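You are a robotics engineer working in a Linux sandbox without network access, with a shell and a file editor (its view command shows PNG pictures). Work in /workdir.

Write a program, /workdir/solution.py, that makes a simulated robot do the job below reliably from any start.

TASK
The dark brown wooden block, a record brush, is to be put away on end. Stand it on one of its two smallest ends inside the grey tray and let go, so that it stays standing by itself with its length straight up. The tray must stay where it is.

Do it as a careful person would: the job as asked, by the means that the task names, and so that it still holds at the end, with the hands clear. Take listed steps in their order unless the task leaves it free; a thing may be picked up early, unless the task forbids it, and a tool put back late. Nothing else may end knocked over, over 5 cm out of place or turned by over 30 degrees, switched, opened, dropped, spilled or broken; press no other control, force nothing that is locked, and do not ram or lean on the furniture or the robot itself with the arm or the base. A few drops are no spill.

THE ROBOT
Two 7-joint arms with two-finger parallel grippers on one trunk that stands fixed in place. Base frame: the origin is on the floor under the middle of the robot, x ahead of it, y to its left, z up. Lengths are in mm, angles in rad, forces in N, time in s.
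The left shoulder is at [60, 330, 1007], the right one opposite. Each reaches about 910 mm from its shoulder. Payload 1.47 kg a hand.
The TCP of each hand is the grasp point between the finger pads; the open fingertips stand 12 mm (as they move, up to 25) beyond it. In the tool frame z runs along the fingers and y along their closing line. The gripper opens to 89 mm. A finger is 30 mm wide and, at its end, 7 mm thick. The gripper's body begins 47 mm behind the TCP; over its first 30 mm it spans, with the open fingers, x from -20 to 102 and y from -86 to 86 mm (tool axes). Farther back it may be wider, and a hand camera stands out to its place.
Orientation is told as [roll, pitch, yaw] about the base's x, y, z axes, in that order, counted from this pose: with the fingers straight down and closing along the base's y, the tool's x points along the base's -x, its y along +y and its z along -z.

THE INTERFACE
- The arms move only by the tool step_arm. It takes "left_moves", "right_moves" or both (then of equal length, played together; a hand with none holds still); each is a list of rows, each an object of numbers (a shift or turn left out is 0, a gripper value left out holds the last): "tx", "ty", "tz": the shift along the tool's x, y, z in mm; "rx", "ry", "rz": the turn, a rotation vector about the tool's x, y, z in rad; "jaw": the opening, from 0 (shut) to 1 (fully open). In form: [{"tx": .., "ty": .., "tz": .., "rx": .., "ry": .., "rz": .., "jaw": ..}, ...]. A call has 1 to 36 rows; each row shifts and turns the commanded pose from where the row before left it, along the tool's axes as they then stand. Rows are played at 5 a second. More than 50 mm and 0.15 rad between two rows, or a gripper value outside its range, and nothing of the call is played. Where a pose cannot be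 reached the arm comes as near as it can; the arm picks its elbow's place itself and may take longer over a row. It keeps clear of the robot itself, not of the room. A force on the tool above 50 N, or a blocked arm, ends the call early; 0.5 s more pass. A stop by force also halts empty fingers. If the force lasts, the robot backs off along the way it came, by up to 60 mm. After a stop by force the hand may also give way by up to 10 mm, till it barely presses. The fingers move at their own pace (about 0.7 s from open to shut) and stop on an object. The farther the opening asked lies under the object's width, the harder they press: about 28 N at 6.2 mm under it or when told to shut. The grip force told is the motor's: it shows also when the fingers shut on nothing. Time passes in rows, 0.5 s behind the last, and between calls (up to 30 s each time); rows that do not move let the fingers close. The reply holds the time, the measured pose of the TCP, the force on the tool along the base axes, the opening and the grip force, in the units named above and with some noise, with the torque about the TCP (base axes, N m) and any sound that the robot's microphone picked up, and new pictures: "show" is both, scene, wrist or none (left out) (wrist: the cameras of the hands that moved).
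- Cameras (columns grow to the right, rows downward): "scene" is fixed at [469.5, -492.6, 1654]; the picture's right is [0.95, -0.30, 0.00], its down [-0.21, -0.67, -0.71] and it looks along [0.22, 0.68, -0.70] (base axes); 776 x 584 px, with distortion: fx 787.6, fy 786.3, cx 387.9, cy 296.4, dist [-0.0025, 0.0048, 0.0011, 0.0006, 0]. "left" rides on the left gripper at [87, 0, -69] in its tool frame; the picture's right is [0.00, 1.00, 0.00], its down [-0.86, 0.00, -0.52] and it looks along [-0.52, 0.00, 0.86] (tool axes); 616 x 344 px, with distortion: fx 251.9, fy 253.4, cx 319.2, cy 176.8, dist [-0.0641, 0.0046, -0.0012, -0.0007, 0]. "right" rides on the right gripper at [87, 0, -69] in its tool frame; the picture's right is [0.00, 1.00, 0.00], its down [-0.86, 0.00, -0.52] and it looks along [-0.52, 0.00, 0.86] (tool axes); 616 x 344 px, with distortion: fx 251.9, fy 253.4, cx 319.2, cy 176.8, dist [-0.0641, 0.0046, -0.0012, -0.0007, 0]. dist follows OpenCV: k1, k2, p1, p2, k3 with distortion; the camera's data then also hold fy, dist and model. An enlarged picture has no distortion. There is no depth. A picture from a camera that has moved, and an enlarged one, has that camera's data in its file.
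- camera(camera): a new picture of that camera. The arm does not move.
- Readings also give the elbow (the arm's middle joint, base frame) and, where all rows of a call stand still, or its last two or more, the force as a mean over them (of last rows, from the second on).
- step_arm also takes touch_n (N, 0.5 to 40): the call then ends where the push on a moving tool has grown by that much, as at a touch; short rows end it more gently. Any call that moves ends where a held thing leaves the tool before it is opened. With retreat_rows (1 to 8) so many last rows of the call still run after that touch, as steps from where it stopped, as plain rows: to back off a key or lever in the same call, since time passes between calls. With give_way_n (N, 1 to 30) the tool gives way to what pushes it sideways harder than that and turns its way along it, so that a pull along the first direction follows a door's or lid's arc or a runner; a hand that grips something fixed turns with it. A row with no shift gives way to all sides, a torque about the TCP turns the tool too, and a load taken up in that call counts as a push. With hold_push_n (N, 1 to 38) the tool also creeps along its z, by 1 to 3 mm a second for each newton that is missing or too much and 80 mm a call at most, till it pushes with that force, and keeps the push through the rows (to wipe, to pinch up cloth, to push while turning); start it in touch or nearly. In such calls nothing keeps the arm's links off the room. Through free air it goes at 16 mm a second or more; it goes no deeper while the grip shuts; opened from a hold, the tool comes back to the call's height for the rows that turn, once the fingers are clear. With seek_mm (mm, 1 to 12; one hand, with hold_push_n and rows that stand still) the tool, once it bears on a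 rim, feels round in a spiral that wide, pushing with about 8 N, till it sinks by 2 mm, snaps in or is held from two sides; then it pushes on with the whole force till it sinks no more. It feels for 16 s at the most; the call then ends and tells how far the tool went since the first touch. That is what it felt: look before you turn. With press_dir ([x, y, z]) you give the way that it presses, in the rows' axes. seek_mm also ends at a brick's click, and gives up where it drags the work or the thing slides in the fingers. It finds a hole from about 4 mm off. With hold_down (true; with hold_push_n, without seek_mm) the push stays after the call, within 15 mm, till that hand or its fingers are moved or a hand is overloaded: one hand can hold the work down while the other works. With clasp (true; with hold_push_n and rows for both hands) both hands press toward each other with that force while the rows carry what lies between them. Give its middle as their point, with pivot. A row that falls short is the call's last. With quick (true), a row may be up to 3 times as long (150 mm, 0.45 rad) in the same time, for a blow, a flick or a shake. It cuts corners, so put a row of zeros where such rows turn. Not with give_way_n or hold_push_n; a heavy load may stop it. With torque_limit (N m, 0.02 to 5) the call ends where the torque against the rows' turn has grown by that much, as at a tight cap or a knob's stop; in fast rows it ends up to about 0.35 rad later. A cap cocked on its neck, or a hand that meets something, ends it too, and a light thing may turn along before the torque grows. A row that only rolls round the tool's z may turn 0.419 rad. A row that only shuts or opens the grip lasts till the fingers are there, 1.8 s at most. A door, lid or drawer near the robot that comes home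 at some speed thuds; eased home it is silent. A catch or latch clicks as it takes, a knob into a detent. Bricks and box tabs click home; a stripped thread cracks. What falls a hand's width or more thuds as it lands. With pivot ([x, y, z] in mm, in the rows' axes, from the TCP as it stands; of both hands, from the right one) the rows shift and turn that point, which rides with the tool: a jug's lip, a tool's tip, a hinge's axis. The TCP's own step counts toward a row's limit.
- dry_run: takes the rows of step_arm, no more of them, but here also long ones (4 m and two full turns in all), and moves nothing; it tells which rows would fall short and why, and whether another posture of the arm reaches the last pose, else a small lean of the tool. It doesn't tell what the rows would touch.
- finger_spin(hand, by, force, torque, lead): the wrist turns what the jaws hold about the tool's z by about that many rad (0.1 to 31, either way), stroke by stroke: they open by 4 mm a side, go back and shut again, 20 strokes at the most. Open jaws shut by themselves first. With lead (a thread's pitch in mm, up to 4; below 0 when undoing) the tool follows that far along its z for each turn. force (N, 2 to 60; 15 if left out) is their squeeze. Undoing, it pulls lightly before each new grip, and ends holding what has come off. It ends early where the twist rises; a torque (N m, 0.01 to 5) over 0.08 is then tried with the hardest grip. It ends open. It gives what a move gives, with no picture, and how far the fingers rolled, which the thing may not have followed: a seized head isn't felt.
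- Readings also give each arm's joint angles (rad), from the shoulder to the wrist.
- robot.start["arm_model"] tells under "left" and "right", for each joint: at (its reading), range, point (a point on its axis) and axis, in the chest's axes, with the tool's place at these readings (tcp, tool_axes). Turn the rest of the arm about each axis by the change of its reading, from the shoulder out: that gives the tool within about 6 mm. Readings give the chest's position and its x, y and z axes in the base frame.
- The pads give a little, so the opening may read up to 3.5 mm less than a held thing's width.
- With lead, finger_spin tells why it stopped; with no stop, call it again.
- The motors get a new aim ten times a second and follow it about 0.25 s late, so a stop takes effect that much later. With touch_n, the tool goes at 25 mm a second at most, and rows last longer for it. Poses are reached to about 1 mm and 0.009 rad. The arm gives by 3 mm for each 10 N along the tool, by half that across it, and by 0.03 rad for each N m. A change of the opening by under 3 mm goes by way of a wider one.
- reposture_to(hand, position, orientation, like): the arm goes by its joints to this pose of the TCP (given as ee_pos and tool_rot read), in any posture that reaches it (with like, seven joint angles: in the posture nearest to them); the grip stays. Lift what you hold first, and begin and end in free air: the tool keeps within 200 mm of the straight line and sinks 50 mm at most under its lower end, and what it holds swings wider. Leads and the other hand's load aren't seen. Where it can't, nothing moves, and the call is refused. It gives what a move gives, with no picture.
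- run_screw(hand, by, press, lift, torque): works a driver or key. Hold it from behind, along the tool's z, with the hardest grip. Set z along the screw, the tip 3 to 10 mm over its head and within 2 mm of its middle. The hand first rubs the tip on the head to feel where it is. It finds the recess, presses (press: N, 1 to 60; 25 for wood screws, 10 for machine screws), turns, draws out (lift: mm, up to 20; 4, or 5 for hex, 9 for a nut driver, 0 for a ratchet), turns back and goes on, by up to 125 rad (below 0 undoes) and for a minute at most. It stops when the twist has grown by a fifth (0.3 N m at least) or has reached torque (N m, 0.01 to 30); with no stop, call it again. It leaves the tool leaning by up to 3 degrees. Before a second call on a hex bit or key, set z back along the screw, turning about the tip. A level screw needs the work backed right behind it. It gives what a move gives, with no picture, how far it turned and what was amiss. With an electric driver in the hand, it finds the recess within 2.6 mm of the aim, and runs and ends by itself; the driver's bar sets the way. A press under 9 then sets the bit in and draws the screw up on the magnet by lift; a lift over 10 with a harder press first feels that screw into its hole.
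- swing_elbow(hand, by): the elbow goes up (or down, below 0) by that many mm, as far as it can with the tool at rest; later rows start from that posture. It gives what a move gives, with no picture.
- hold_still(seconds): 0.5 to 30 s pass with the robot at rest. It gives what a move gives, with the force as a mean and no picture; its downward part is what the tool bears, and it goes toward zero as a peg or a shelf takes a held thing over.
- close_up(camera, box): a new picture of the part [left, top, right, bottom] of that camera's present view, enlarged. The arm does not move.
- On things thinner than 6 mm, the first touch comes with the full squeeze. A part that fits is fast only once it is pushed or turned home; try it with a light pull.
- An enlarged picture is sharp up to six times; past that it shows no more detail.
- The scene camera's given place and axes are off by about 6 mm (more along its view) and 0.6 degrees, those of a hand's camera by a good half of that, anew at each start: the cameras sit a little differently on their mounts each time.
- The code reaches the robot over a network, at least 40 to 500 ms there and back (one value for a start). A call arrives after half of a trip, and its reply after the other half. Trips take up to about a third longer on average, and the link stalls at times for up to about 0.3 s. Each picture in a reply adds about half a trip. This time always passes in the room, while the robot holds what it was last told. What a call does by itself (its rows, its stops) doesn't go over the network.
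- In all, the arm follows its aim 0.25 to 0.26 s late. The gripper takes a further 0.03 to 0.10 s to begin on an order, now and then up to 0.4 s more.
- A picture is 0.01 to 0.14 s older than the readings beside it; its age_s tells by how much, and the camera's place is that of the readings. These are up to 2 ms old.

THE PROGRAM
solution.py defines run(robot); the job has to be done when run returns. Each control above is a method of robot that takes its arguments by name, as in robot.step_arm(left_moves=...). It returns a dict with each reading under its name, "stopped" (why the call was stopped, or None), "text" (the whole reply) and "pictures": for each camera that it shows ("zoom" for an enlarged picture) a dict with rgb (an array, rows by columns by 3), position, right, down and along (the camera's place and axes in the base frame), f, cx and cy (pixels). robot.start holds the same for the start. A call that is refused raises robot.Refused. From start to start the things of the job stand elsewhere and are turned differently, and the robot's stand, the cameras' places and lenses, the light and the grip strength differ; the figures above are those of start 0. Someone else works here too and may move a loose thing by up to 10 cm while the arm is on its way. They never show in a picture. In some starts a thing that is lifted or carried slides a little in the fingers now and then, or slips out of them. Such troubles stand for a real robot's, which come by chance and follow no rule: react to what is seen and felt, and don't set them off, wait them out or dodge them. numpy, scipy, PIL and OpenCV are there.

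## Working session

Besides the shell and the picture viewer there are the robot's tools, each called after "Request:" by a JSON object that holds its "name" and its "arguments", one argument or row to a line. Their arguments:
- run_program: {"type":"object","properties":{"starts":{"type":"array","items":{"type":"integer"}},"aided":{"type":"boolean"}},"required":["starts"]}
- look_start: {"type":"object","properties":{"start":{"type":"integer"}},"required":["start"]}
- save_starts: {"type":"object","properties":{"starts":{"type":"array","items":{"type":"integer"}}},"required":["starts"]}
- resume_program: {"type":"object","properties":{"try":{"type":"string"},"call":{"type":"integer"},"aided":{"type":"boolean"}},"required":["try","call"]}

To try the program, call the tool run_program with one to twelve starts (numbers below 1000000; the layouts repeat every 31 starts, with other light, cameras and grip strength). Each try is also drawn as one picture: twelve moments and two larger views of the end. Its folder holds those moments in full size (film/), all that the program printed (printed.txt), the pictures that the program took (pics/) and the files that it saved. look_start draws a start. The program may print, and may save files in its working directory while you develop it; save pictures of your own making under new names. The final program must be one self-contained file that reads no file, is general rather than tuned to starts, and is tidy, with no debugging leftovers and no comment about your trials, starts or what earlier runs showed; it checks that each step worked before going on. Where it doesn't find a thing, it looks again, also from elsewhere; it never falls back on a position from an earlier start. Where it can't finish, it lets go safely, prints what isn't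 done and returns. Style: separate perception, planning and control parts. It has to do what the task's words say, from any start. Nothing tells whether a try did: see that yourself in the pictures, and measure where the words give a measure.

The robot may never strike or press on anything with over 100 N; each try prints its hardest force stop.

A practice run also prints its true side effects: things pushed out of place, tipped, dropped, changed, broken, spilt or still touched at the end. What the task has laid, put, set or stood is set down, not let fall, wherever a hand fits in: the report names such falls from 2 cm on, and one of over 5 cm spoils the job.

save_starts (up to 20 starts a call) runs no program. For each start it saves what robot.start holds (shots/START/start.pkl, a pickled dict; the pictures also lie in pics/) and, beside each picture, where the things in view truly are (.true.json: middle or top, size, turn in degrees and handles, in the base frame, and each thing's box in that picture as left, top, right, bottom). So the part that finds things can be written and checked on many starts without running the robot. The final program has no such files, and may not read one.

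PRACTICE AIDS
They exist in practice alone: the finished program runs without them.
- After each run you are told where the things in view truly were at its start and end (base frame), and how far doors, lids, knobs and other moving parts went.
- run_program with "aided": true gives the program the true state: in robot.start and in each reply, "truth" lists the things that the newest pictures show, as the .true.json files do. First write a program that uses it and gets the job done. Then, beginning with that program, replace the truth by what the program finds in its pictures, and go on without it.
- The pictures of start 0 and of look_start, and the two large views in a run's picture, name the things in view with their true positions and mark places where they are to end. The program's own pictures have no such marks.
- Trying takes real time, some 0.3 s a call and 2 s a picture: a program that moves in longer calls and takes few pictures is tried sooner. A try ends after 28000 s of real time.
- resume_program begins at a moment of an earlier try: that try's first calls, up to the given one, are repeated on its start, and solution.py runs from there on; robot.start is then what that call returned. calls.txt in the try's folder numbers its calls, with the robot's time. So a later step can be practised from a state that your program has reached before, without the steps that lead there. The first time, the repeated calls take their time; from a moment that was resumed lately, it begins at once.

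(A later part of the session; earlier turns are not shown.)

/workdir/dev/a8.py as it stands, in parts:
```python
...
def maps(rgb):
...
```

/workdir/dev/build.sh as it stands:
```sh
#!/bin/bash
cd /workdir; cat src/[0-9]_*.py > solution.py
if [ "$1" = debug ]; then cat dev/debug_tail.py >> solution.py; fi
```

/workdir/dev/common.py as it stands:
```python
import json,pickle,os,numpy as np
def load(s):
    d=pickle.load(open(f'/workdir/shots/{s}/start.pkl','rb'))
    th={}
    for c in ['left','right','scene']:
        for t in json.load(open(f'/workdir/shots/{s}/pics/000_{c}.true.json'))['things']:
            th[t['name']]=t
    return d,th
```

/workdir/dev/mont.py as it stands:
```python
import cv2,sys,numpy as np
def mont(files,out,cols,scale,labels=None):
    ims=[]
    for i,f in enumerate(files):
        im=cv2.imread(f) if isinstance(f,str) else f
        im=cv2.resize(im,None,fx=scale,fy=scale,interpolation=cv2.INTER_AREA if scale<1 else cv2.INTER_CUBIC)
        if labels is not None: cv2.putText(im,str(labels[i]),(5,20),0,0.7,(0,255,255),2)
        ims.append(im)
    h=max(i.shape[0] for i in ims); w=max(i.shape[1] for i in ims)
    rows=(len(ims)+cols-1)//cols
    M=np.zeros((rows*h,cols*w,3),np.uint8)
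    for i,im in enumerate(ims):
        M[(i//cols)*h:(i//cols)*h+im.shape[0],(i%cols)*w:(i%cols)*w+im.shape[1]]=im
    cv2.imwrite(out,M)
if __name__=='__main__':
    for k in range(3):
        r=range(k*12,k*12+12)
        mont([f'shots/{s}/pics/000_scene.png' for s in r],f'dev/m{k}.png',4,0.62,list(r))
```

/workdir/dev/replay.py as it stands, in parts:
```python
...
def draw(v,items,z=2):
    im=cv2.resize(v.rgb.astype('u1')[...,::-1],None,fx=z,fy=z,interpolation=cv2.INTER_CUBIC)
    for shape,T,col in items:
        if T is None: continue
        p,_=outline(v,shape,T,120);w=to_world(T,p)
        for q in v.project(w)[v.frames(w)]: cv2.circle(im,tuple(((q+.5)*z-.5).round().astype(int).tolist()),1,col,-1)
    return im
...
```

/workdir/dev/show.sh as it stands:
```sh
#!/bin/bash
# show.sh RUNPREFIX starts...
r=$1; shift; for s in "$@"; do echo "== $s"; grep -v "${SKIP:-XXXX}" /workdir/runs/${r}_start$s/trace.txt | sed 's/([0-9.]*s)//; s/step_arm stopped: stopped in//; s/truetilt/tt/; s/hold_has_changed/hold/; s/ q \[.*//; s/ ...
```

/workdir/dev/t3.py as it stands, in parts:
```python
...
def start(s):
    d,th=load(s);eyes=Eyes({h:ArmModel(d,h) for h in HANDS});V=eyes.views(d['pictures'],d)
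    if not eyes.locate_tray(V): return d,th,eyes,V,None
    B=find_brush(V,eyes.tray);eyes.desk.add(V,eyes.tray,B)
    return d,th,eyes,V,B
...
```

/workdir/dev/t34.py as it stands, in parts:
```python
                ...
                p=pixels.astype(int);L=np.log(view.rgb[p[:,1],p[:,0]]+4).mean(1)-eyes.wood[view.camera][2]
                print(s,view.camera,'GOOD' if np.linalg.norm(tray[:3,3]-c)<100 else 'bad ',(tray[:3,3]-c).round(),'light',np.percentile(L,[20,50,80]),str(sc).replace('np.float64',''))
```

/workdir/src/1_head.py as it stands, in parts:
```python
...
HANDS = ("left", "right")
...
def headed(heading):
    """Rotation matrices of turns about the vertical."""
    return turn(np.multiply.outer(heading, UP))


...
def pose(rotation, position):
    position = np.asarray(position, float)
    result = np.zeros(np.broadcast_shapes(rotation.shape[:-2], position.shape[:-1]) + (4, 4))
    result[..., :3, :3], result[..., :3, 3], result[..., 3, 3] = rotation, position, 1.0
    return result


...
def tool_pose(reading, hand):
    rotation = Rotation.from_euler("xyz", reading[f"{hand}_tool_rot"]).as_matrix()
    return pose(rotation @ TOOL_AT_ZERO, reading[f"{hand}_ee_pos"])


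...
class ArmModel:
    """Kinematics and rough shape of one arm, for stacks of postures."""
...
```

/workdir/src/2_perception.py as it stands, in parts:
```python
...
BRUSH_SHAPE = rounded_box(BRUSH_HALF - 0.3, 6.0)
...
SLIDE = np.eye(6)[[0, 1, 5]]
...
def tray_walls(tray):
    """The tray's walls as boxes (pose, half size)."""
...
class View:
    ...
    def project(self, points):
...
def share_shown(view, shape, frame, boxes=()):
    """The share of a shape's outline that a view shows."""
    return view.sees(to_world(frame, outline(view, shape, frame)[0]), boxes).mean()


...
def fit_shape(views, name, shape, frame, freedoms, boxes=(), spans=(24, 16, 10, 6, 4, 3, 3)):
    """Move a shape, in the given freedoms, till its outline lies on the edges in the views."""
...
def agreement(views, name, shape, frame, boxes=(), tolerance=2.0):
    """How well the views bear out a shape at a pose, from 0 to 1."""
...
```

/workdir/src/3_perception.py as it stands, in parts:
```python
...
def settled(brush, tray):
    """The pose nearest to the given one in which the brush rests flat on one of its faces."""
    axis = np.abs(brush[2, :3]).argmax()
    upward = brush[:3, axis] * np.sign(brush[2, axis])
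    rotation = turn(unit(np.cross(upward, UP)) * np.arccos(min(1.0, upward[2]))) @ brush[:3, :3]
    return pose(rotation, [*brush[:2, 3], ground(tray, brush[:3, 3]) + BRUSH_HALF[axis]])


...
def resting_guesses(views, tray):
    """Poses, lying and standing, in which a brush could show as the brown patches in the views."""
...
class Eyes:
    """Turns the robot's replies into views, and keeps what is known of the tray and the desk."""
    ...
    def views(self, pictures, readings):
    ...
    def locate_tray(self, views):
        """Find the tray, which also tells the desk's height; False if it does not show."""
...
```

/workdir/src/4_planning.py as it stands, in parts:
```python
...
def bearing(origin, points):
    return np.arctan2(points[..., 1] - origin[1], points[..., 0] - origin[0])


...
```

```bash
cd /workdir; dev/show.sh 018 29 10 | cut -c1-150 | grep -v "straddle\|cwd\|MODE" | sed 's/ tray \[.*//; s/\[rough[^]]*\]//'; dev/show.sh 018 22 2| cut -c1-150 | grep -A40 SABOT | grep -v "straddle\|cwd\|MODE" | sed 's/ tray \[.*//; s/\[rough[^]]*\]//' | head -24
```

```text
== 29
#0 survey : [884.1 184.6 864.8] yaw 164 el 0.0 | err [-0.9 -1.4 -1.2] yaw -0.1 tt 0
#0 grasp : left d 22.0 h 30.9 sl 38.0 area 723 skew 0 open 89 slack 82 gap 13.6
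#7 find_brush : [885.8 186. 864.8] yaw 164 el 0.0 | err [ 0.8 0. -1.2] yaw 0.0 tt 0
#7 grasp : left d 22.0 h 30.9 sl 38.0 area 723 skew 0 open 89 slack 80 gap 14.3
#10 find_brush : [884.5 186. 865.6] yaw 164 el 0.0 | err [-0.5 0. -0.4] yaw -0.1 tt 0
#10 grasp : left d 22.0 h 30.9 sl 38.0 area 723 skew 0 open 89 slack 81 gap 13.9
#17 choose_carry : upright True goal [678.7 131.7 936. ] head -59 slack 162 z [ 915.7 1017.4]
#21 hold : False  w 33.9 d 22.2 h 30.6 sl 38.0 [885.1 186.9 900.5] yaw -16 el 0.3 | err [ 0.1 -0.1 0.5] yaw -0.1 tt 0
#26 hold : True  w 33.9 d 19.2 h 32.9 sl 34.6 [687.5 117.3 986.8] yaw -64 el -87.7 | err [-0.5 0.3 -0.2] yaw -1.2 tt 93
#27 choose_carry : upright True goal [675.3 132.8 938.8] head -48 slack 171 z [1018.9 1019.8]
#31 hold : False  w 33.9 d 19.6 h 33.0 sl 34.6 [686.3 121.4 986. ] yaw 128 el -88.3 | err [-0.7 0.4 1. ] yaw 1.2 tt 89
SABOTAGE lean 25
#36 hold : False  w 33.9 d 19.5 h 32.2 sl 34.6 [686.2 121.6 908.1] yaw -48 el -66.4 | err [-0.8 0.6 0.1] yaw 0.6 tt 115
#36 lower : True [686.2 121.6 908.1] yaw -48 el -66.4 | err [-0.8 0.6 0.1] yaw 0.6 tt 115
#41 find_brush : [698.3 123.7 870.3] yaw 126 el 0.0 | err [ 0.3 -0.3 0.3] yaw 0.2 tt 180
#44 find_brush : [698.3 123.7 870.3] yaw 126 el 0.0 | err [ 0.3 -0.3 0.3] yaw 0.1 tt 180
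#44 grasp : left d 22.0 h 31.9 sl 45.0 area 709 skew 6 open 60 slack 205 gap 11.6
#50 find_brush : [699.1 122.6 870.3] yaw 126 el 0.0 | err [ 1.1 -1.4 0.3] yaw 0.2 tt 180
#50 grasp : left d 22.0 h 31.9 sl 45.0 area 709 skew 6 open 60 slack 205 gap 11.8
#54 find_brush : [718.9 146. 870.3] yaw 125 el 0.0 | err [-0.1 -0. 0.3] yaw -0.8 tt 180
#54 grasp : left d 50.0 h 43.9 sl 45.0 area 257 skew 0 open 46 slack 157 gap 4.9
#58 find_brush : [718.3 146.6 870.3] yaw 126 el 0.0 | err [-0.7 0.6 0.3] yaw -0.0 tt 180
#58 grasp : left d 50.0 h 43.9 sl 45.0 area 257 skew 0 open 46 slack 159 gap 4.9
#65 choose_carry : upright False goal [796.3 227.9 894.2] head -28 slack 125 z [979.3 979.2]
#69 hold : False  w 34.1 d 46.8 h 52.8 sl 45.0 [721.3 143.3 940.5] yaw -54 el -0.0 | err [ 1.3 -1.7 -5.5] yaw -0.3 tt 179
#73 hold : False  w 34.1 d 47.0 h 53.0 sl 45.0 [799.4 226.4 943.5] yaw -28 el 0.2 | err [ 1.4 -0.6 -6.5] yaw 0.2 tt 178
#77 hold : False  w 34.1 d 47.0 h 53.5 sl 45.0 [799.5 226. 859.3] yaw -28 el 0.2 | err [ 1.5 -1. -6.7] yaw 0.2 tt 179
#77 lower : True [799.5 226. 859.3] yaw -28 el 0.2 | err [ 1.5 -1. -6.7] yaw 0.2 tt 179
#82 find_brush : [798.5 226.4 866.3] yaw -27 el 0.0 | err [ 0.5 -0.6 0.3] yaw 0.6 tt 179
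#82 grasp : left d 22.0 h 31.9 sl 45.0 area 709 skew 0 open 60 slack 151 gap 11.1
#86 find_brush : [797.9 226.2 866.3] yaw -27 el -0.0 | err [-0.1 -0.8 0.3] yaw 0.5 tt 179
#86 grasp : left d 22.0 h 31.9 sl 45.0 area 709 skew 0 open 60 slack 151 gap 10.7
#93 choose_carry : upright True goal [670.1 117. 936.7] head 11 slack 200 z [ 967.3 1018.1]
 #94 row 7 (left hand): the held thing left the tool; the comman [-0.2, 0.1, 0.1] [0.5, 0.4, -0.7]
#99 find_brush : [755.5 235.1 866.3] yaw 177 el 0.0 | err [-0.5 0.1 0.3] yaw -0.2 tt 180
#99 grasp : left d 30.0 h 37.9 sl 45.0 area 471 skew 30 open 89 slack 156 gap 13.3
#104 find_brush : [756.3 235.1 866.3] yaw 177 el 0.0 | err [0.3 0.1 0.3] yaw -0.2 tt 180
#104 grasp : left d 30.0 h 37.9 sl 45.0 area 471 skew 30 open 89 slack 156 gap 13.7
#107 find_brush : [755.3 235.1 866.3] yaw 177 el 0.0 | err [-0.7 0.1 0.3] yaw -0.0 tt 180
#107 grasp : left d 30.0 h 37.9 sl 45.0 area 471 skew 30 open 89 slack 156 gap 13.3
#114 choose_carry : upright True goal [673.8 138.1 928.9] head -59 slack 185 z [ 973.2 1010.2]
#118 hold : True  w 34.0 d 40.8 h 44.0 sl 45.0 [756.8 243.1 944.6] yaw 27 el 0.0 | err [ 1.8 1.1 -4.4] yaw 1.1 tt 180
#119 choose_carry : upright False goal [765.6 264.1 894.3] head -5 slack 169 z [972.6 972.6]
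#123 hold : False  w 34.0 d 40.2 h 49.8 sl 45.0 [777.1 263.6 939.4] yaw -5 el -0.4 | err [ 3.1 -0.4 -5.6] yaw -0.3 tt 179
#127 hold : False  w 34.0 d 40.5 h 49.0 sl 45.0 [776.4 263.4 860.9] yaw -5 el -0.1 | err [ 2.4 -0.6 -5.1] yaw -0.3 tt 180 tray 
#127 lower : True [776.4 263.4 860.9] yaw -5 el -0.1 | err [ 2.4 -0.6 -5.1] yaw -0.3 tt 180
#132 find_brush : [774.4 263.3 866.3] yaw -6 el -0.0 | err [ 0.4 -0.7 0.3] yaw -0.5 tt 180
#132 grasp : left d 22.0 h 31.9 sl 45.0 area 709 skew 0 open 60 slack 190 gap 11.0
#136 find_brush : [774.4 263.3 866.3] yaw -6 el 0.0 | err [ 0.4 -0.7 0.3] yaw -0.6 tt 180
#136 grasp : left d 22.0 h 31.9 sl 45.0 area 709 skew 0 open 60 slack 190 gap 11.0
#143 choose_carry : upright True goal [672. 112.1 936.7] head 31 slack 155 z [ 917.3 1018.1]
 #144 row 4 (left hand): the held thing left the tool; the comman [-1.0, -0.1, -0.6] [-0.5, -0.4, 0.0]
#149 find_brush : [768.6 265.3 866.3] yaw 4 el -0.0 | err [0.6 0.3 0.3] yaw -0.6 tt 180
#149 grasp : left d 22.0 h 31.9 sl 45.0 area 709 skew 6 open 60 slack 188 gap 11.1
#153 find_brush : [768.3 265.4 866.3] yaw 4 el -0.0 | err [0.3 0.4 0.3] yaw -0.7 tt 180
#153 grasp : left d 22.0 h 31.9 sl 45.0 area 709 skew 6 open 60 slack 188 gap 11.0
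#160 choose_carry : upright True goal [670.1 117. 936.7] head 11 slack 200 z [ 917.3 1018.1]
#164 hold : False  w 34.1 d 22.8 h 31.1 sl 45.0 [767.5 268.3 900.5] yaw 10 el 0.0 | err [-0.5 0.3 1.5] yaw 0.3 tt 180
#169 hold : False  w 34.1 d 22.9 h 31.2 sl 45.0 [686.2 118.9 990.4] yaw -164 el -88.4 | err [-0.8 -0.1 0.4] yaw 0.1 tt 92
#173 hold : False  w 34.1 d 22.9 h 31.1 sl 45.0 [686.2 119.7 906.3] yaw -163 el -88.5 | err [-0.8 -0.3 0.3] yaw 0.5 tt 91
#173 lower : True [686.2 119.7 906.3] yaw -163 el -88.5 | err [-0.8 -0.3 0.3] yaw 0.5 tt 91
#178 find_brush : [684.4 119. 906.3] yaw 16 el -90.0 | err [-1.6 0. 0.3] yaw 4.5 tt 90
== 10
#0 survey : [873. 29.2 868.9] yaw 81 el 0.0 | err [3. 2.2 2.9] yaw 0.1 tt 0
#0 grasp : right d 6.0 h 28.4 sl 27.0 area 626 skew 36 open 89 slack 20 gap 57.2
#7 find_brush : [871.1 29.2 866.6] yaw 81 el 0.0 | err [1.1 2.2 0.6] yaw 0.4 tt 0
#7 grasp : right d 6.0 h 28.4 sl 27.0 area 626 skew 36 open 89 slack 21 gap 58.1
#10 find_brush : [871.3 28.2 865.5] yaw 81 el 0.0 | err [ 1.3 1.2 -0.5] yaw 0.4 tt 0
#10 grasp : right d 6.0 h 28.4 sl 27.0 area 626 skew 36 open 89 slack 22 gap 59.6
#17 choose_carry : upright False goal [822.3 -19.3 878. ] head 43 slack 68 z [892.2 892. ]
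#21 hold : False  w 34.1 d 10.4 h 29.2 sl 27.0 [892.6 29. 879.3] yaw 45 el -0.1 | err [ 1.6 1. -1.7] yaw -0.7 tt 0
#25 hold : False  w 34.1 d 10.4 h 28.9 sl 27.0 [852.8 9.6 878.1] yaw 43 el -0.1 | err [ 1.8 1.6 -1.9] yaw -0.6 tt 0
#29 hold : False  w 34.1 d 10.3 h 28.8 sl 27.0 [852.9 9.7 864.4] yaw 43 el -0.1 | err [ 1.9 1.7 -1.6] yaw -0.5 tt 0
#29 lower : True [852.9 9.7 864.4] yaw 43 el -0.1 | err [ 1.9 1.7 -1.6] yaw -0.5 tt 0
#34 find_brush : [851.6 9.1 865.5] yaw 44 el 0.0 | err [ 0.6 1.1 -0.5] yaw 0.4 tt 0
#34 grasp : right d 22.0 h 30.9 sl 38.0 area 723 skew 0 open 89 slack 45 gap 52.0
#38 find_brush : [851.3 8.4 865.5] yaw 44 el -0.0 | err [ 0.3 0.4 -0.5] yaw -0.2 tt 0
#38 grasp : right d 22.0 h 30.9 sl 38.0 area 723 skew 0 open 89 slack 47 gap 50.9
#45 choose_carry : upright True goal [709.6 151.9 935.9] head 26 slack 40 z [ 915.7 1017.3]
 #46 row 17 (right hand): the held thing left the tool; the comm [0.2, -0.3, -0.6] [-0.6, 0.7, 1.0]
#51 find_brush : [891.7 4.8 865.5] yaw 89 el 0.0 | err [-1.3 1.8 -1.5] yaw -0.4 tt 90
#51 grasp : right d -2.0 h 28.4 sl 27.0 area 485 skew 42 open 89 slack 9 gap 80.3
#56 find_brush : [893.3 6. 865.5] yaw 88 el -0.0 | err [ 0.3 3. -1.5] yaw -0.6 tt 90
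#56 grasp : right d -2.0 h 28.4 sl 27.0 area 485 skew 42 open 89 slack 7 gap 85.7
#59 find_brush : [892.9 4.5 865.5] yaw 89 el 0.0 | err [-0.1 1.5 -1.5] yaw -0.3 tt 90
#59 grasp : right d -2.0 h 28.4 sl 27.0 area 485 skew 42 open 89 slack 8 gap 84.4
#66 choose_carry : upright False goal [822.1 -46. 878. ] head 42 slack 78 z [892. 892.]
#70 hold : False  w 32.0 d -6.2 h 30.8 sl 27.0 [925.2 13.8 877.5] yaw 47 el -0.1 | err [ 4.2 3.8 -3.5] yaw -0.1 tt 90
#74 hold : False  w 32.0 d -5.8 h 30.6 sl 27.0 [865. -8.1 876.6] yaw 42 el 0.1 | err [ 4. 2.9 -3.4] yaw -0.4 tt 90
#77 hold : False  w 32.0 d -5.2 h 29.9 sl 27.0 [865.2 -7.8 864. ] yaw 42 el 0.1 | err [ 4.2 3.2 -3. ] yaw -0.3 tt 90
#77 lower : True [865.2 -7.8 864. ] yaw 42 el 0.1 | err [ 4.2 3.2 -3. ] yaw -0.3 tt 90
#82 find_brush : [862.6 -9. 865.5] yaw 42 el -0.0 | err [ 1.6 2. -1.5] yaw -0.1 tt 90
#82 grasp : right d 22.0 h 30.9 sl 38.0 area 723 skew 0 open 89 slack 44 gap 63.2
#89 find_brush : [778.1 17.4 865.5] yaw 44 el 0.0 | err [-1.9 3.4 -1.5] yaw -2.2 tt 90
#89 grasp : right d 22.0 h 30.9 sl 38.0 area 723 skew 0 open 89 slack 112 gap 17.3
#92 find_brush : [781. 14.7 865.5] yaw 46 el 0.0 | err [ 1. 0.7 -1.5] yaw -0.1 tt 90
#92 grasp : right d 22.0 h 30.9 sl 38.0 area 723 skew 0 open 89 slack 108 gap 21.4
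#99 choose_carry : upright True goal [710.3 147.2 935.9] head 46 slack 42 z [ 915.7 1017.3]
SABOTAGE dropped at [720.9 158. 986.7]
#107 find_brush : [724. 159.6 905.5] yaw 44 el -90.0 | err [ 2. 0.6 -0.5] yaw 88.4 tt 90
#107 grasp : right d 22.0 h 31.9 sl 45.0 area 709 skew 0 open 89 slack 64 gap 39.6
#110 find_brush : [724.1 158.9 904.4] yaw -139 el -90.0 | err [ 2.1 -0.1 -1.6] yaw 84.9 tt 90
#110 grasp : left d 22.0 h 30.9 sl 38.0 area 723 skew 0 open 89 slack 106 gap 40.1
#118 find_brush : [726.2 159.3 904.4] yaw 51 el -90.0 | err [ 4.2 0.3 -1.6] yaw -85.3 tt 90
#118 grasp : left d 22.0 h 30.9 sl 38.0 area 723 skew 0 open 89 slack 78 gap 39.7
#121 find_brush : [723.6 159.6 904.4] yaw -134 el -90.0 | err [ 1.6 0.6 -1.6] yaw 89.9 tt 90
#121 grasp : left d 22.0 h 30.9 sl 38.0 area 723 skew 0 open 89 slack 93 gap 39.8
#128 choose_carry : upright True goal [709.8 145.3 934.8] head 35 slack 117 z [944.5 945.2]
#132 hold : False  w 31.8 d 23.8 h 29.4 sl 38.0 [723.2 158.3 916.7] yaw 102 el -89.6 | err [ 0.2 -0.7 0.7] yaw -39.3 tt 90
#136 hold : False  w 31.8 d 23.9 h 29.4 sl 38.0 [719.8 152.7 916.2] yaw -136 el -88.2 | err [-0.2 -0.3 0.2] yaw 5.7 tt 90
#139 hold : False  w 31.8 d 23.8 h 29.3 sl 38.0 [719.8 152.4 907.1] yaw -139 el -88.3 | err [-0.2 -0.6 0.1] yaw 3.2 tt 90
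#139 lower : True [719.8 152.4 907.1] yaw -139 el -88.3 | err [-0.2 -0.6 0.1] yaw 3.2 tt 90
#144 find_brush : [721.1 152.5 904.4] yaw -138 el -90.0 | err [ 2.1 1.5 -1.6] yaw -85.1 tt 90
SABOTAGE lean 25
#31 hold : False  w 34.0 d 23.4 h 32.0 sl 38.0 [652.5 156.8 910. ] yaw 23 el -66.2 | err [2.5 0.8 2. ] yaw 0.2 tt 114
#31 lower : True [652.5 156.8 910. ] yaw 23 el -66.2 | err [2.5 0.8 2. ] yaw 0.2 tt 114
#36 find_brush : [633.9 174.4 867.4] yaw 35 el 0.0 | err [ 6.9 4.4 -3.6] yaw -0.3 tt 90
#39 find_brush : [634.2 174.5 867.4] yaw 35 el 0.0 | err [ 7.2 4.5 -3.6] yaw -0.2 tt 90
#39 grasp : left d 22.0 h 38.1 sl 70.0 area 519 skew 0 open 52 slack 34 gap 8.0
#45 find_brush : [627.2 169.6 867.4] yaw 35 el 0.0 | err [ 0.2 -0.4 -3.6] yaw -0.3 tt 90
#45 grasp : left d 14.0 h 38.1 sl 70.0 area 519 skew 0 open 52 slack 34 gap 8.0
#49 find_brush : [650.4 150.5 870.4] yaw 36 el 0.0 | err [ 0.4 -0.5 -0.6] yaw -0.1 tt 90
#49 grasp : left d 22.0 h 30.9 sl 38.0 area 723 skew 6 open 60 slack 190 gap 11.5
#55 find_brush : [652.8 151.5 870.4] yaw 37 el 0.0 | err [ 2.8 0.5 -0.6] yaw 0.6 tt 90
#55 grasp : left d 22.0 h 30.9 sl 38.0 area 723 skew 6 open 60 slack 186 gap 11.9
#59 find_brush : [651. 151.3 870.4] yaw 36 el 0.0 | err [ 1. 0.3 -0.6] yaw -0.1 tt 90
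#59 grasp : left d 22.0 h 30.9 sl 38.0 area 723 skew 6 open 60 slack 190 gap 11.4
#66 choose_carry : upright True goal [642. 166.3 936.7] head -46 slack 222 z [895.4 947.1]
#70 hold : False  w 32.1 d 22.8 h 30.5 sl 38.0 [650.6 154.3 880.6] yaw 42 el 0.2 | err [ 0.6 0.3 -0.4] yaw 0.6 tt 90
#74 hold : True  w 32.1 d 22.2 h 25.9 sl 34.0 [649.8 157.8 917.9] yaw -52 el -87.6 | err [-1.2 1.8 -0.1] yaw 0.2 tt 90
#75 choose_carry : upright True goal [643.4 163.3 936.4] head -46 slack 208 z [947.3 947.7]
#79 hold : False  w 32.1 d 22.0 h 26.0 sl 34.0 [649.4 155.8 918. ] yaw 130 el -88.6 | err [-1.6 1.8 -0. ] yaw -0.3 tt 90
#82 hold : False  w 32.1 d 22.1 h 26.1 sl 34.0 [649.1 156.3 907.2] yaw 130 el -88.6 | err [-1.9 1.3 0.2] yaw -0.5 tt 90
#82 lower : True [649.1 156.3 907.2] yaw 130 el -88.6 | err [-1.9 1.3 0.2] yaw -0.5 tt 90
#87 find_brush : [646.7 158.9 906.4] yaw 125 el -90.0 | err [-1.3 0.9 0.4] yaw 78.3 tt 90
== 2
#0 survey : [ 801.4 -133.1 864.4] yaw 26 el 0.0 | err [-3.6 -2.1 -1.6] yaw -0.2 tt 0
```

Request:
{"name": "save_starts", "arguments": {
  "starts": [40,41,42,43,44,45,46,47,48,49,50,51,52,53,54,55,56,57,58,59]
}}

```text
shots/40: start.pkl, pics/000_scene.true.json, pics/000_right.true.json, pics/000_left.true.json
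shots/41: start.pkl, pics/000_scene.true.json, pics/000_right.true.json, pics/000_left.true.json
shots/42: start.pkl, pics/000_scene.true.json, pics/000_right.true.json, pics/000_left.true.json
shots/43: start.pkl, pics/000_scene.true.json, pics/000_right.true.json, pics/000_left.true.json
shots/44: start.pkl, pics/000_scene.true.json, pics/000_right.true.json, pics/000_left.true.json
shots/45: start.pkl, pics/000_scene.true.json, pics/000_right.true.json, pics/000_left.true.json
shots/46: start.pkl, pics/000_scene.true.json, pics/000_right.true.json, pics/000_left.true.json
shots/47: start.pkl, pics/000_scene.true.json, pics/000_right.true.json, pics/000_left.true.json
shots/48: start.pkl, pics/000_scene.true.json, pics/000_right.true.json, pics/000_left.true.json
shots/49: start.pkl, pics/000_scene.true.json, pics/000_right.true.json, pics/000_left.true.json
shots/50: start.pkl, pics/000_scene.true.json, pics/000_right.true.json, pics/000_left.true.json
shots/51: start.pkl, pics/000_scene.true.json, pics/000_right.true.json, pics/000_left.true.json
shots/52: start.pkl, pics/000_scene.true.json, pics/000_right.true.json, pics/000_left.true.json
shots/53: start.pkl, pics/000_scene.true.json, pics/000_right.true.json, pics/000_left.true.json
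shots/54: start.pkl, pics/000_scene.true.json, pics/000_right.true.json, pics/000_left.true.json
shots/55: start.pkl, pics/000_scene.true.json, pics/000_right.true.json, pics/000_left.true.json
shots/56: start.pkl, pics/000_scene.true.json, pics/000_right.true.json, pics/000_left.true.json
shots/57: start.pkl, pics/000_scene.true.json, pics/000_right.true.json, pics/000_left.true.json
shots/58: start.pkl, pics/000_scene.true.json, pics/000_right.true.json, pics/000_left.true.json
shots/59: start.pkl, pics/000_scene.true.json, pics/000_right.true.json, pics/000_left.true.json
```

Request:
{"name": "save_starts", "arguments": {
  "starts": [60,61,62,63,64,65,66,67,68,69,70,71,72,73,74,75,76,77,78,79]
}}

```text
shots/60: start.pkl, pics/000_scene.true.json, pics/000_right.true.json, pics/000_left.true.json
shots/61: start.pkl, pics/000_scene.true.json, pics/000_right.true.json, pics/000_left.true.json
shots/62: start.pkl, pics/000_scene.true.json, pics/000_right.true.json, pics/000_left.true.json
shots/63: start.pkl, pics/000_scene.true.json, pics/000_right.true.json, pics/000_left.true.json
shots/64: start.pkl, pics/000_scene.true.json, pics/000_right.true.json, pics/000_left.true.json
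shots/65: start.pkl, pics/000_scene.true.json, pics/000_right.true.json, pics/000_left.true.json
shots/66: start.pkl, pics/000_scene.true.json, pics/000_right.true.json, pics/000_left.true.json
shots/67: start.pkl, pics/000_scene.true.json, pics/000_right.true.json, pics/000_left.true.json
shots/68: start.pkl, pics/000_scene.true.json, pics/000_right.true.json, pics/000_left.true.json
shots/69: start.pkl, pics/000_scene.true.json, pics/000_right.true.json, pics/000_left.true.json
shots/70: start.pkl, pics/000_scene.true.json, pics/000_right.true.json, pics/000_left.true.json
shots/71: start.pkl, pics/000_scene.true.json, pics/000_right.true.json, pics/000_left.true.json
shots/72: start.pkl, pics/000_scene.true.json, pics/000_right.true.json, pics/000_left.true.json
shots/73: start.pkl, pics/000_scene.true.json, pics/000_right.true.json, pics/000_left.true.json
shots/74: start.pkl, pics/000_scene.true.json, pics/000_right.true.json, pics/000_left.true.json
shots/75: start.pkl, pics/000_scene.true.json, pics/000_right.true.json, pics/000_left.true.json
shots/76: start.pkl, pics/000_scene.true.json, pics/000_right.true.json, pics/000_left.true.json
shots/77: start.pkl, pics/000_scene.true.json, pics/000_right.true.json, pics/000_left.true.json
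shots/78: start.pkl, pics/000_scene.true.json, pics/000_right.true.json, pics/000_left.true.json
shots/79: start.pkl, pics/000_scene.true.json, pics/000_right.true.json, pics/000_left.true.json
```

Request:
{"name": "save_starts", "arguments": {
  "starts": [80,81,82,83,84,85,86,87,88,89,90,91,92,93,94,95,96,97,98,99]
}}

```text
shots/80: start.pkl, pics/000_scene.true.json, pics/000_right.true.json, pics/000_left.true.json
shots/81: start.pkl, pics/000_scene.true.json, pics/000_right.true.json, pics/000_left.true.json
shots/82: start.pkl, pics/000_scene.true.json, pics/000_right.true.json, pics/000_left.true.json
shots/83: start.pkl, pics/000_scene.true.json, pics/000_right.true.json, pics/000_left.true.json
shots/84: start.pkl, pics/000_scene.true.json, pics/000_right.true.json, pics/000_left.true.json
shots/85: start.pkl, pics/000_scene.true.json, pics/000_right.true.json, pics/000_left.true.json
shots/86: start.pkl, pics/000_scene.true.json, pics/000_right.true.json, pics/000_left.true.json
shots/87: start.pkl, pics/000_scene.true.json, pics/000_right.true.json, pics/000_left.true.json
shots/88: start.pkl, pics/000_scene.true.json, pics/000_right.true.json, pics/000_left.true.json
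shots/89: start.pkl, pics/000_scene.true.json, pics/000_right.true.json, pics/000_left.true.json
shots/90: start.pkl, pics/000_scene.true.json, pics/000_right.true.json, pics/000_left.true.json
shots/91: start.pkl, pics/000_scene.true.json, pics/000_right.true.json, pics/000_left.true.json
shots/92: start.pkl, pics/000_scene.true.json, pics/000_right.true.json, pics/000_left.true.json
shots/93: start.pkl, pics/000_scene.true.json, pics/000_right.true.json, pics/000_left.true.json
shots/94: start.pkl, pics/000_scene.true.json, pics/000_right.true.json, pics/000_left.true.json
shots/95: start.pkl, pics/000_scene.true.json, pics/000_right.true.json, pics/000_left.true.json
shots/96: start.pkl, pics/000_scene.true.json, pics/000_right.true.json, pics/000_left.true.json
shots/97: start.pkl, pics/000_scene.true.json, pics/000_right.true.json, pics/000_left.true.json
shots/98: start.pkl, pics/000_scene.true.json, pics/000_right.true.json, pics/000_left.true.json
shots/99: start.pkl, pics/000_scene.true.json, pics/000_right.true.json, pics/000_left.true.json
```

```bash
cd /workdir; dev/build.sh; cd dev; (python3 t3.py 40 70 > /tmp/a.txt 2>&1 &  python3 t3.py 70 100 > /tmp/b.txt 2>&1; wait); cat /tmp/a.txt /tmp/b.txt
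```

```text
43 [ 5.9  2.4 -5.7 -0. ] [10.9 -1.  -5.7  1.6] 0.9 0.0 3.5
44 [-0.5 -6.1 -3.8 -0.4] [-0.6 -8.2 -3.8  1.2] 0.8 0.0 5.2
47 [ 9.1  0.3 -5.4 -0.2] [ 8.7 -0.5 -5.4  0.6] 0.84 0.0 5.0
48 [  7.   -2.3 -10.9  -0.2] [  9.   -3.2 -10.9   0.6] 0.88 0.0 7.3
60 [-7.9 -1.4  2.  -0.2] [-11.5  -2.6   2.   -1.3] 0.85 0.0 7.7
64 [ 8.1 -3.9 -7.7 -0.3] [ 8.7 -0.7  4.6  2. ] 0.75 0.16 5.4
[ 1.2 -1.2 -2.1 -0.3] [3.7 1.9 3.3 0.3] [ 0.9 -1.4 -1.7  0.3] [5.1 1.9 3.3 0.9] 4.977071762084961
72 [ 8.3  0.  -8.5 -0.3] [ 9.3 -0.4 -8.5 -0. ] 0.84 0.0 3.7
75 [-7.  -2.8  6.2 -0.5] [ -44.3 1029.     6.2   83.4] 0.61 0.0 3.4
79 [10.4  0.8 -8.1 -0.2] [ 9.6 -0.8 -8.1 -0.7] 0.9 0.0 3.9
92 [-5.8 -1.7  1.3 -0.1] [-8.5 -2.5  1.3  0.4] 0.93 0.0 5.9
93 [-6.6 -0.4  1.7 -0.1] [-10.6   0.8   1.7  -0.4] 0.79 0.0 5.5
[ 0.3 -0.9 -1.  -0.2] [3.7 1.5 3.4 0.3] [-1.9 33.2 -1.   2.6] [  8.9 184.9   3.4  15.1] 5.065850734710693
```

```bash
cd /workdir/dev; cat > t35.py <<'E'
import sys;sys.path.insert(0,'/workdir/dev')
from t3 import *
from replay import draw
s=int(sys.argv[1]);d,th,eyes,V,B=start(s);b=th['record brush'];T=eyes.tray;W=tray_walls(T)
Bt=pose(headed(np.radians(b['yaw'])),b['centre']);print(b,T[:3,3],B[:3,3],eyes.wood)
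Bf=fit_shape(V,'brush',BRUSH_SHAPE,settled(Bt,T),SLIDE,W)
for n,X in(('found',B),('true',Bf)): print(n,X[:3,3],'%.2f'%agreement(V,'brush',BRUSH_SHAPE,X,W),{v.camera:(round(agreement([v],'brush',BRUSH_SHAPE,X,W),2),round(share_shown(v,BRUSH_SHAPE,X,W),2)) for v in V})
for g in resting_guesses(V,T)[::4]: print(g[:3,3],end='')
ims=[]
for v in V: ims+=[draw(v,[(BRUSH_SHAPE,B,(0,0,255)),(BRUSH_SHAPE,Bf,(0,255,0))],1),(np.dstack([v.maps['tray'],v.maps['desk']*.5,v.maps['brush']])*255).astype('u1')]
ims=[cv2.resize(i,(616,int(i.shape[0]*616/i.shape[1]))) for i in ims]
cv2.imwrite('/workdir/dev/m5.png',np.vstack([np.hstack(ims[i:i+2]) for i in (0,2,4)]))
E
python3 t35.py 75 | sed 's/np.float64//g'
```

```text
{'name': 'record brush', 'centre': [684.0, -296.0, 866.0], 'size': [104.0, 34.0, 32.0], 'yaw': -13.0, 'tilt': 0, 'foot_top_z': [850.0, 882.0], 'box': [339, 242, 414, 298]} [663.   -2.8 871.2] [639.7 733.  872.2] {'scene': array([ 0.3, -0.4,  4.6], dtype=float32), 'right': array([ 0.2, -0.5,  4.1], dtype=float32), 'left': array([ 0.3, -0.5,  4.7], dtype=float32)}
found [639.7 733.  872.2] 0.61 {'scene': (0.0, (0.0)), 'right': (0.0, (0.0)), 'left': ((0.61), (0.21))}
true [ 678.7 -290.   872.2] 0.37 {'scene': ((0.1), (1.0)), 'right': ((0.0), (0.52)), 'left': ((0.87), (0.8))}
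[ 671.9 -298.6  872.2][ 677.8 -288.8  872.2][626.2 157.7 872.2][636.  687.3 872.2]
```

View /workdir/dev/m5.png

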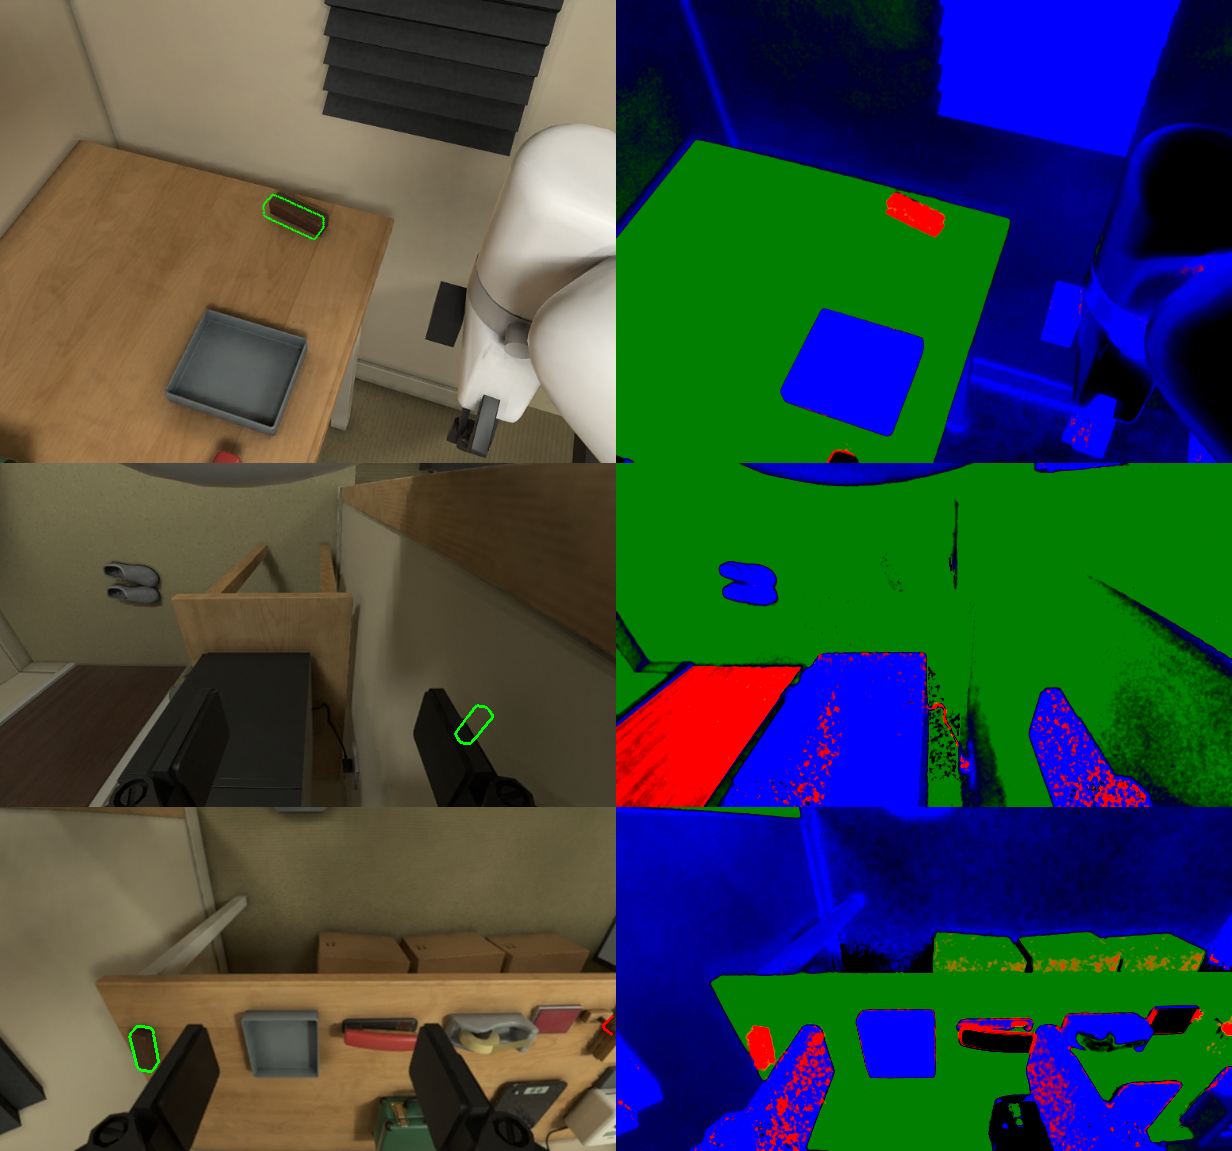

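```bash
cd /workdir/dev; cat > t36.py <<'E'
import sys,pickle;sys.path.insert(0,'/workdir/dev')
from t3 import *
out=[]
for s in range(int(sys.argv[1]),int(sys.argv[2])):
    d,th=load(s);eyes=Eyes({h:ArmModel(d,h) for h in HANDS});V=eyes.views(d['pictures'],d);eyes.locate_tray(V);T=eyes.tray;W=tray_walls(T);c=np.array(th['record brush']['centre'])
    hands=[h for h in HANDS if np.ptp(bearing(eyes.arms[h].shoulder,np.array([tool_pose(d,h)[:3,3],T[:3,3]])))<np.radians(50)]
    V2=[v for v in V if v.camera in('scene',*hands)]
    rows=[]
    for g in resting_guesses(V,T):
        B=fit_shape(V,'brush',BRUSH_SHAPE,g,SLIDE,W)
        rows.append((np.linalg.norm(B[:3,3]-c),abs(B[2,0])>.7,agreement(V,'brush',BRUSH_SHAPE,B,W),agreement(V2,'brush',BRUSH_SHAPE,B,W),agreement(V2,'brush',BRUSH_SHAPE,B,W,4.0),max(share_shown(v,BRUSH_SHAPE,B,W) for v in V)))
    out.append((s,hands,[v.camera for v in V2],np.array(rows)))
pickle.dump(out,open(f'/tmp/t36_{sys.argv[1]}.pkl','wb'))
E
(python3 t36.py 0 50 & python3 t36.py 50 100; wait); python3 - <<'E'
import pickle,numpy as np
np.set_printoptions(precision=2,suppress=True)
for s,h,cams,R in pickle.load(open('/tmp/t36_0.pkl','rb'))+pickle.load(open('/tmp/t36_50.pkl','rb')):
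    g=R[(R[:,0]<25)&(R[:,1]==0)];b=R[R[:,0]>60]
    G=g[g[:,2].argmax(),2:] if len(g) else None; Bd=b[b[:,2].argmax(),2:] if len(b) else np.zeros(4)
    if G is None or G[0]<.65 or Bd[:3].max()>.25: print(s,h,G,Bd)
E
```

```text
0 ['left', 'right'] [0.65 0.65 0.68 1.  ] [0.14 0.14 0.17 1.  ]
5 ['left', 'right'] [0.57 0.57 0.72 1.  ] [0.15 0.15 0.17 1.  ]
8 ['left', 'right'] [0.95 0.95 0.95 1.  ] [0.24 0.24 0.29 1.  ]
10 ['left', 'right'] [0.63 0.63 0.7  1.  ] [0.14 0.14 0.18 1.  ]
12 ['left', 'right'] [0.91 0.91 0.95 1.  ] [0.25 0.25 0.32 1.  ]
20 ['left', 'right'] [0.92 0.92 0.95 1.  ] [0.2  0.2  0.26 1.  ]
25 ['left', 'right'] [0.71 0.71 0.83 1.  ] [0.24 0.24 0.26 0.34]
32 ['left', 'right'] [0.75 0.75 0.83 1.  ] [0.25 0.25 0.31 1.  ]
38 ['left', 'right'] [0.84 0.84 0.9  1.  ] [0.28 0.28 0.3  0.36]
39 ['left', 'right'] [0.54 0.54 0.55 1.  ] [0.48 0.48 0.55 1.  ]
41 ['left', 'right'] [0.95 0.95 0.96 1.  ] [0.25 0.25 0.3  1.  ]
44 ['left'] [0.8  0.92 0.94 1.  ] [0.44 0.44 0.49 1.  ]
48 ['left', 'right'] [0.88 0.88 0.92 1.  ] [0.22 0.22 0.26 1.  ]
56 ['left', 'right'] [0.6  0.6  0.71 1.  ] [0.15 0.15 0.19 1.  ]
61 ['left', 'right'] [0.89 0.89 0.94 1.  ] [0.21 0.21 0.27 1.  ]
64 ['left'] [0.5  0.44 0.53 1.  ] [0.14 0.14 0.17 1.  ]
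65 ['left', 'right'] [0.84 0.84 0.89 0.86] [0.2  0.2  0.26 1.  ]
75 ['left'] [0.37 0.47 0.59 1.  ] [0.61 0.61 0.61 0.21]
79 ['left', 'right'] [0.9  0.9  0.92 1.  ] [0.29 0.29 0.3  1.  ]
81 ['left', 'right'] [0.96 0.96 0.96 1.  ] [0.57 0.57 0.63 0.77]
91 ['left', 'right'] [0.91 0.91 0.93 1.  ] [0.24 0.24 0.29 0.67]
94 ['left', 'right'] [0.75 0.75 0.84 1.  ] [0.2  0.2  0.26 1.  ]
95 ['left', 'right'] [0.9  0.9  0.93 1.  ] [0.32 0.32 0.33 0.34]
97 ['left', 'right'] [0.84 0.84 0.91 1.  ] [0.23 0.23 0.26 1.  ]
```

```bash
cd /workdir/dev; cat > t37.py <<'E'
import sys;sys.path.insert(0,'/workdir/dev')
from t3 import *
from replay import draw
rows=[]
for s in map(int,sys.argv[1:]):
    d,th=load(s);eyes=Eyes({h:ArmModel(d,h) for h in HANDS});V=eyes.views(d['pictures'],d);eyes.locate_tray(V);T=eyes.tray;W=tray_walls(T);c=np.array(th['record brush']['centre'])
    F=[fit_shape(V,'brush',BRUSH_SHAPE,g,SLIDE,W) for g in resting_guesses(V,T)];sc=lambda B:agreement(V,'brush',BRUSH_SHAPE,B,W)
    for X in (max([B for B in F if np.linalg.norm(B[:3,3]-c)<25],key=sc),max([B for B in F if np.linalg.norm(B[:3,3]-c)>60],key=sc)):
        print(s,X[:3,3]-T[:3,3],'%.2f'%sc(X),'stand' if abs(X[2,0])>.7 else 'lie',{v.camera:(float(round(agreement([v],'brush',BRUSH_SHAPE,X,W),2)),float(round(share_shown(v,BRUSH_SHAPE,X,W),2))) for v in V})
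        row=[]
        for v in V:
            u=v.project(X[None,:3,3])[0]
            for im in (draw(v,[(BRUSH_SHAPE,X,(0,255,0))],3),cv2.resize((np.dstack([v.maps['tray'],v.maps['desk']*.5,v.maps['brush']])*255).astype('u1'),None,fx=3,fy=3)):
                row.append(cv2.warpAffine(im,np.float32([[.6,0,100-1.8*u[0]],[0,.6,90-1.8*u[1]]]),(200,180)))
        rows.append(np.hstack(row))
cv2.imwrite('/workdir/dev/m5.png',np.vstack(rows))
E
python3 t37.py 39 81 44
```

```text
39 [ 105.5 -197.6    1. ] 0.54 lie {'scene': (0.86, 1.0), 'right': (0.02, 1.0), 'left': (0.76, 0.34)}
39 [ 62.2 328.8   1. ] 0.48 lie {'scene': (0.0, 0.0), 'right': (0.48, 1.0), 'left': (0.0, 0.0)}
81 [199.9  28.2   1. ] 0.96 lie {'scene': (0.9, 1.0), 'right': (0.86, 0.7), 'left': (0.9, 1.0)}
81 [674.3 134.4   1. ] 0.57 lie {'scene': (0.57, 0.77), 'right': (0.0, 0.0), 'left': (0.0, 0.0)}
44 [  13.9 -298.1    1. ] 0.80 lie {'scene': (0.87, 1.0), 'right': (0.0, 0.32), 'left': (0.89, 0.97)}
44 [-190.6  320.3    1. ] 0.44 lie {'scene': (0.0, 0.16), 'right': (0.0, 0.0), 'left': (0.5, 1.0)}
```

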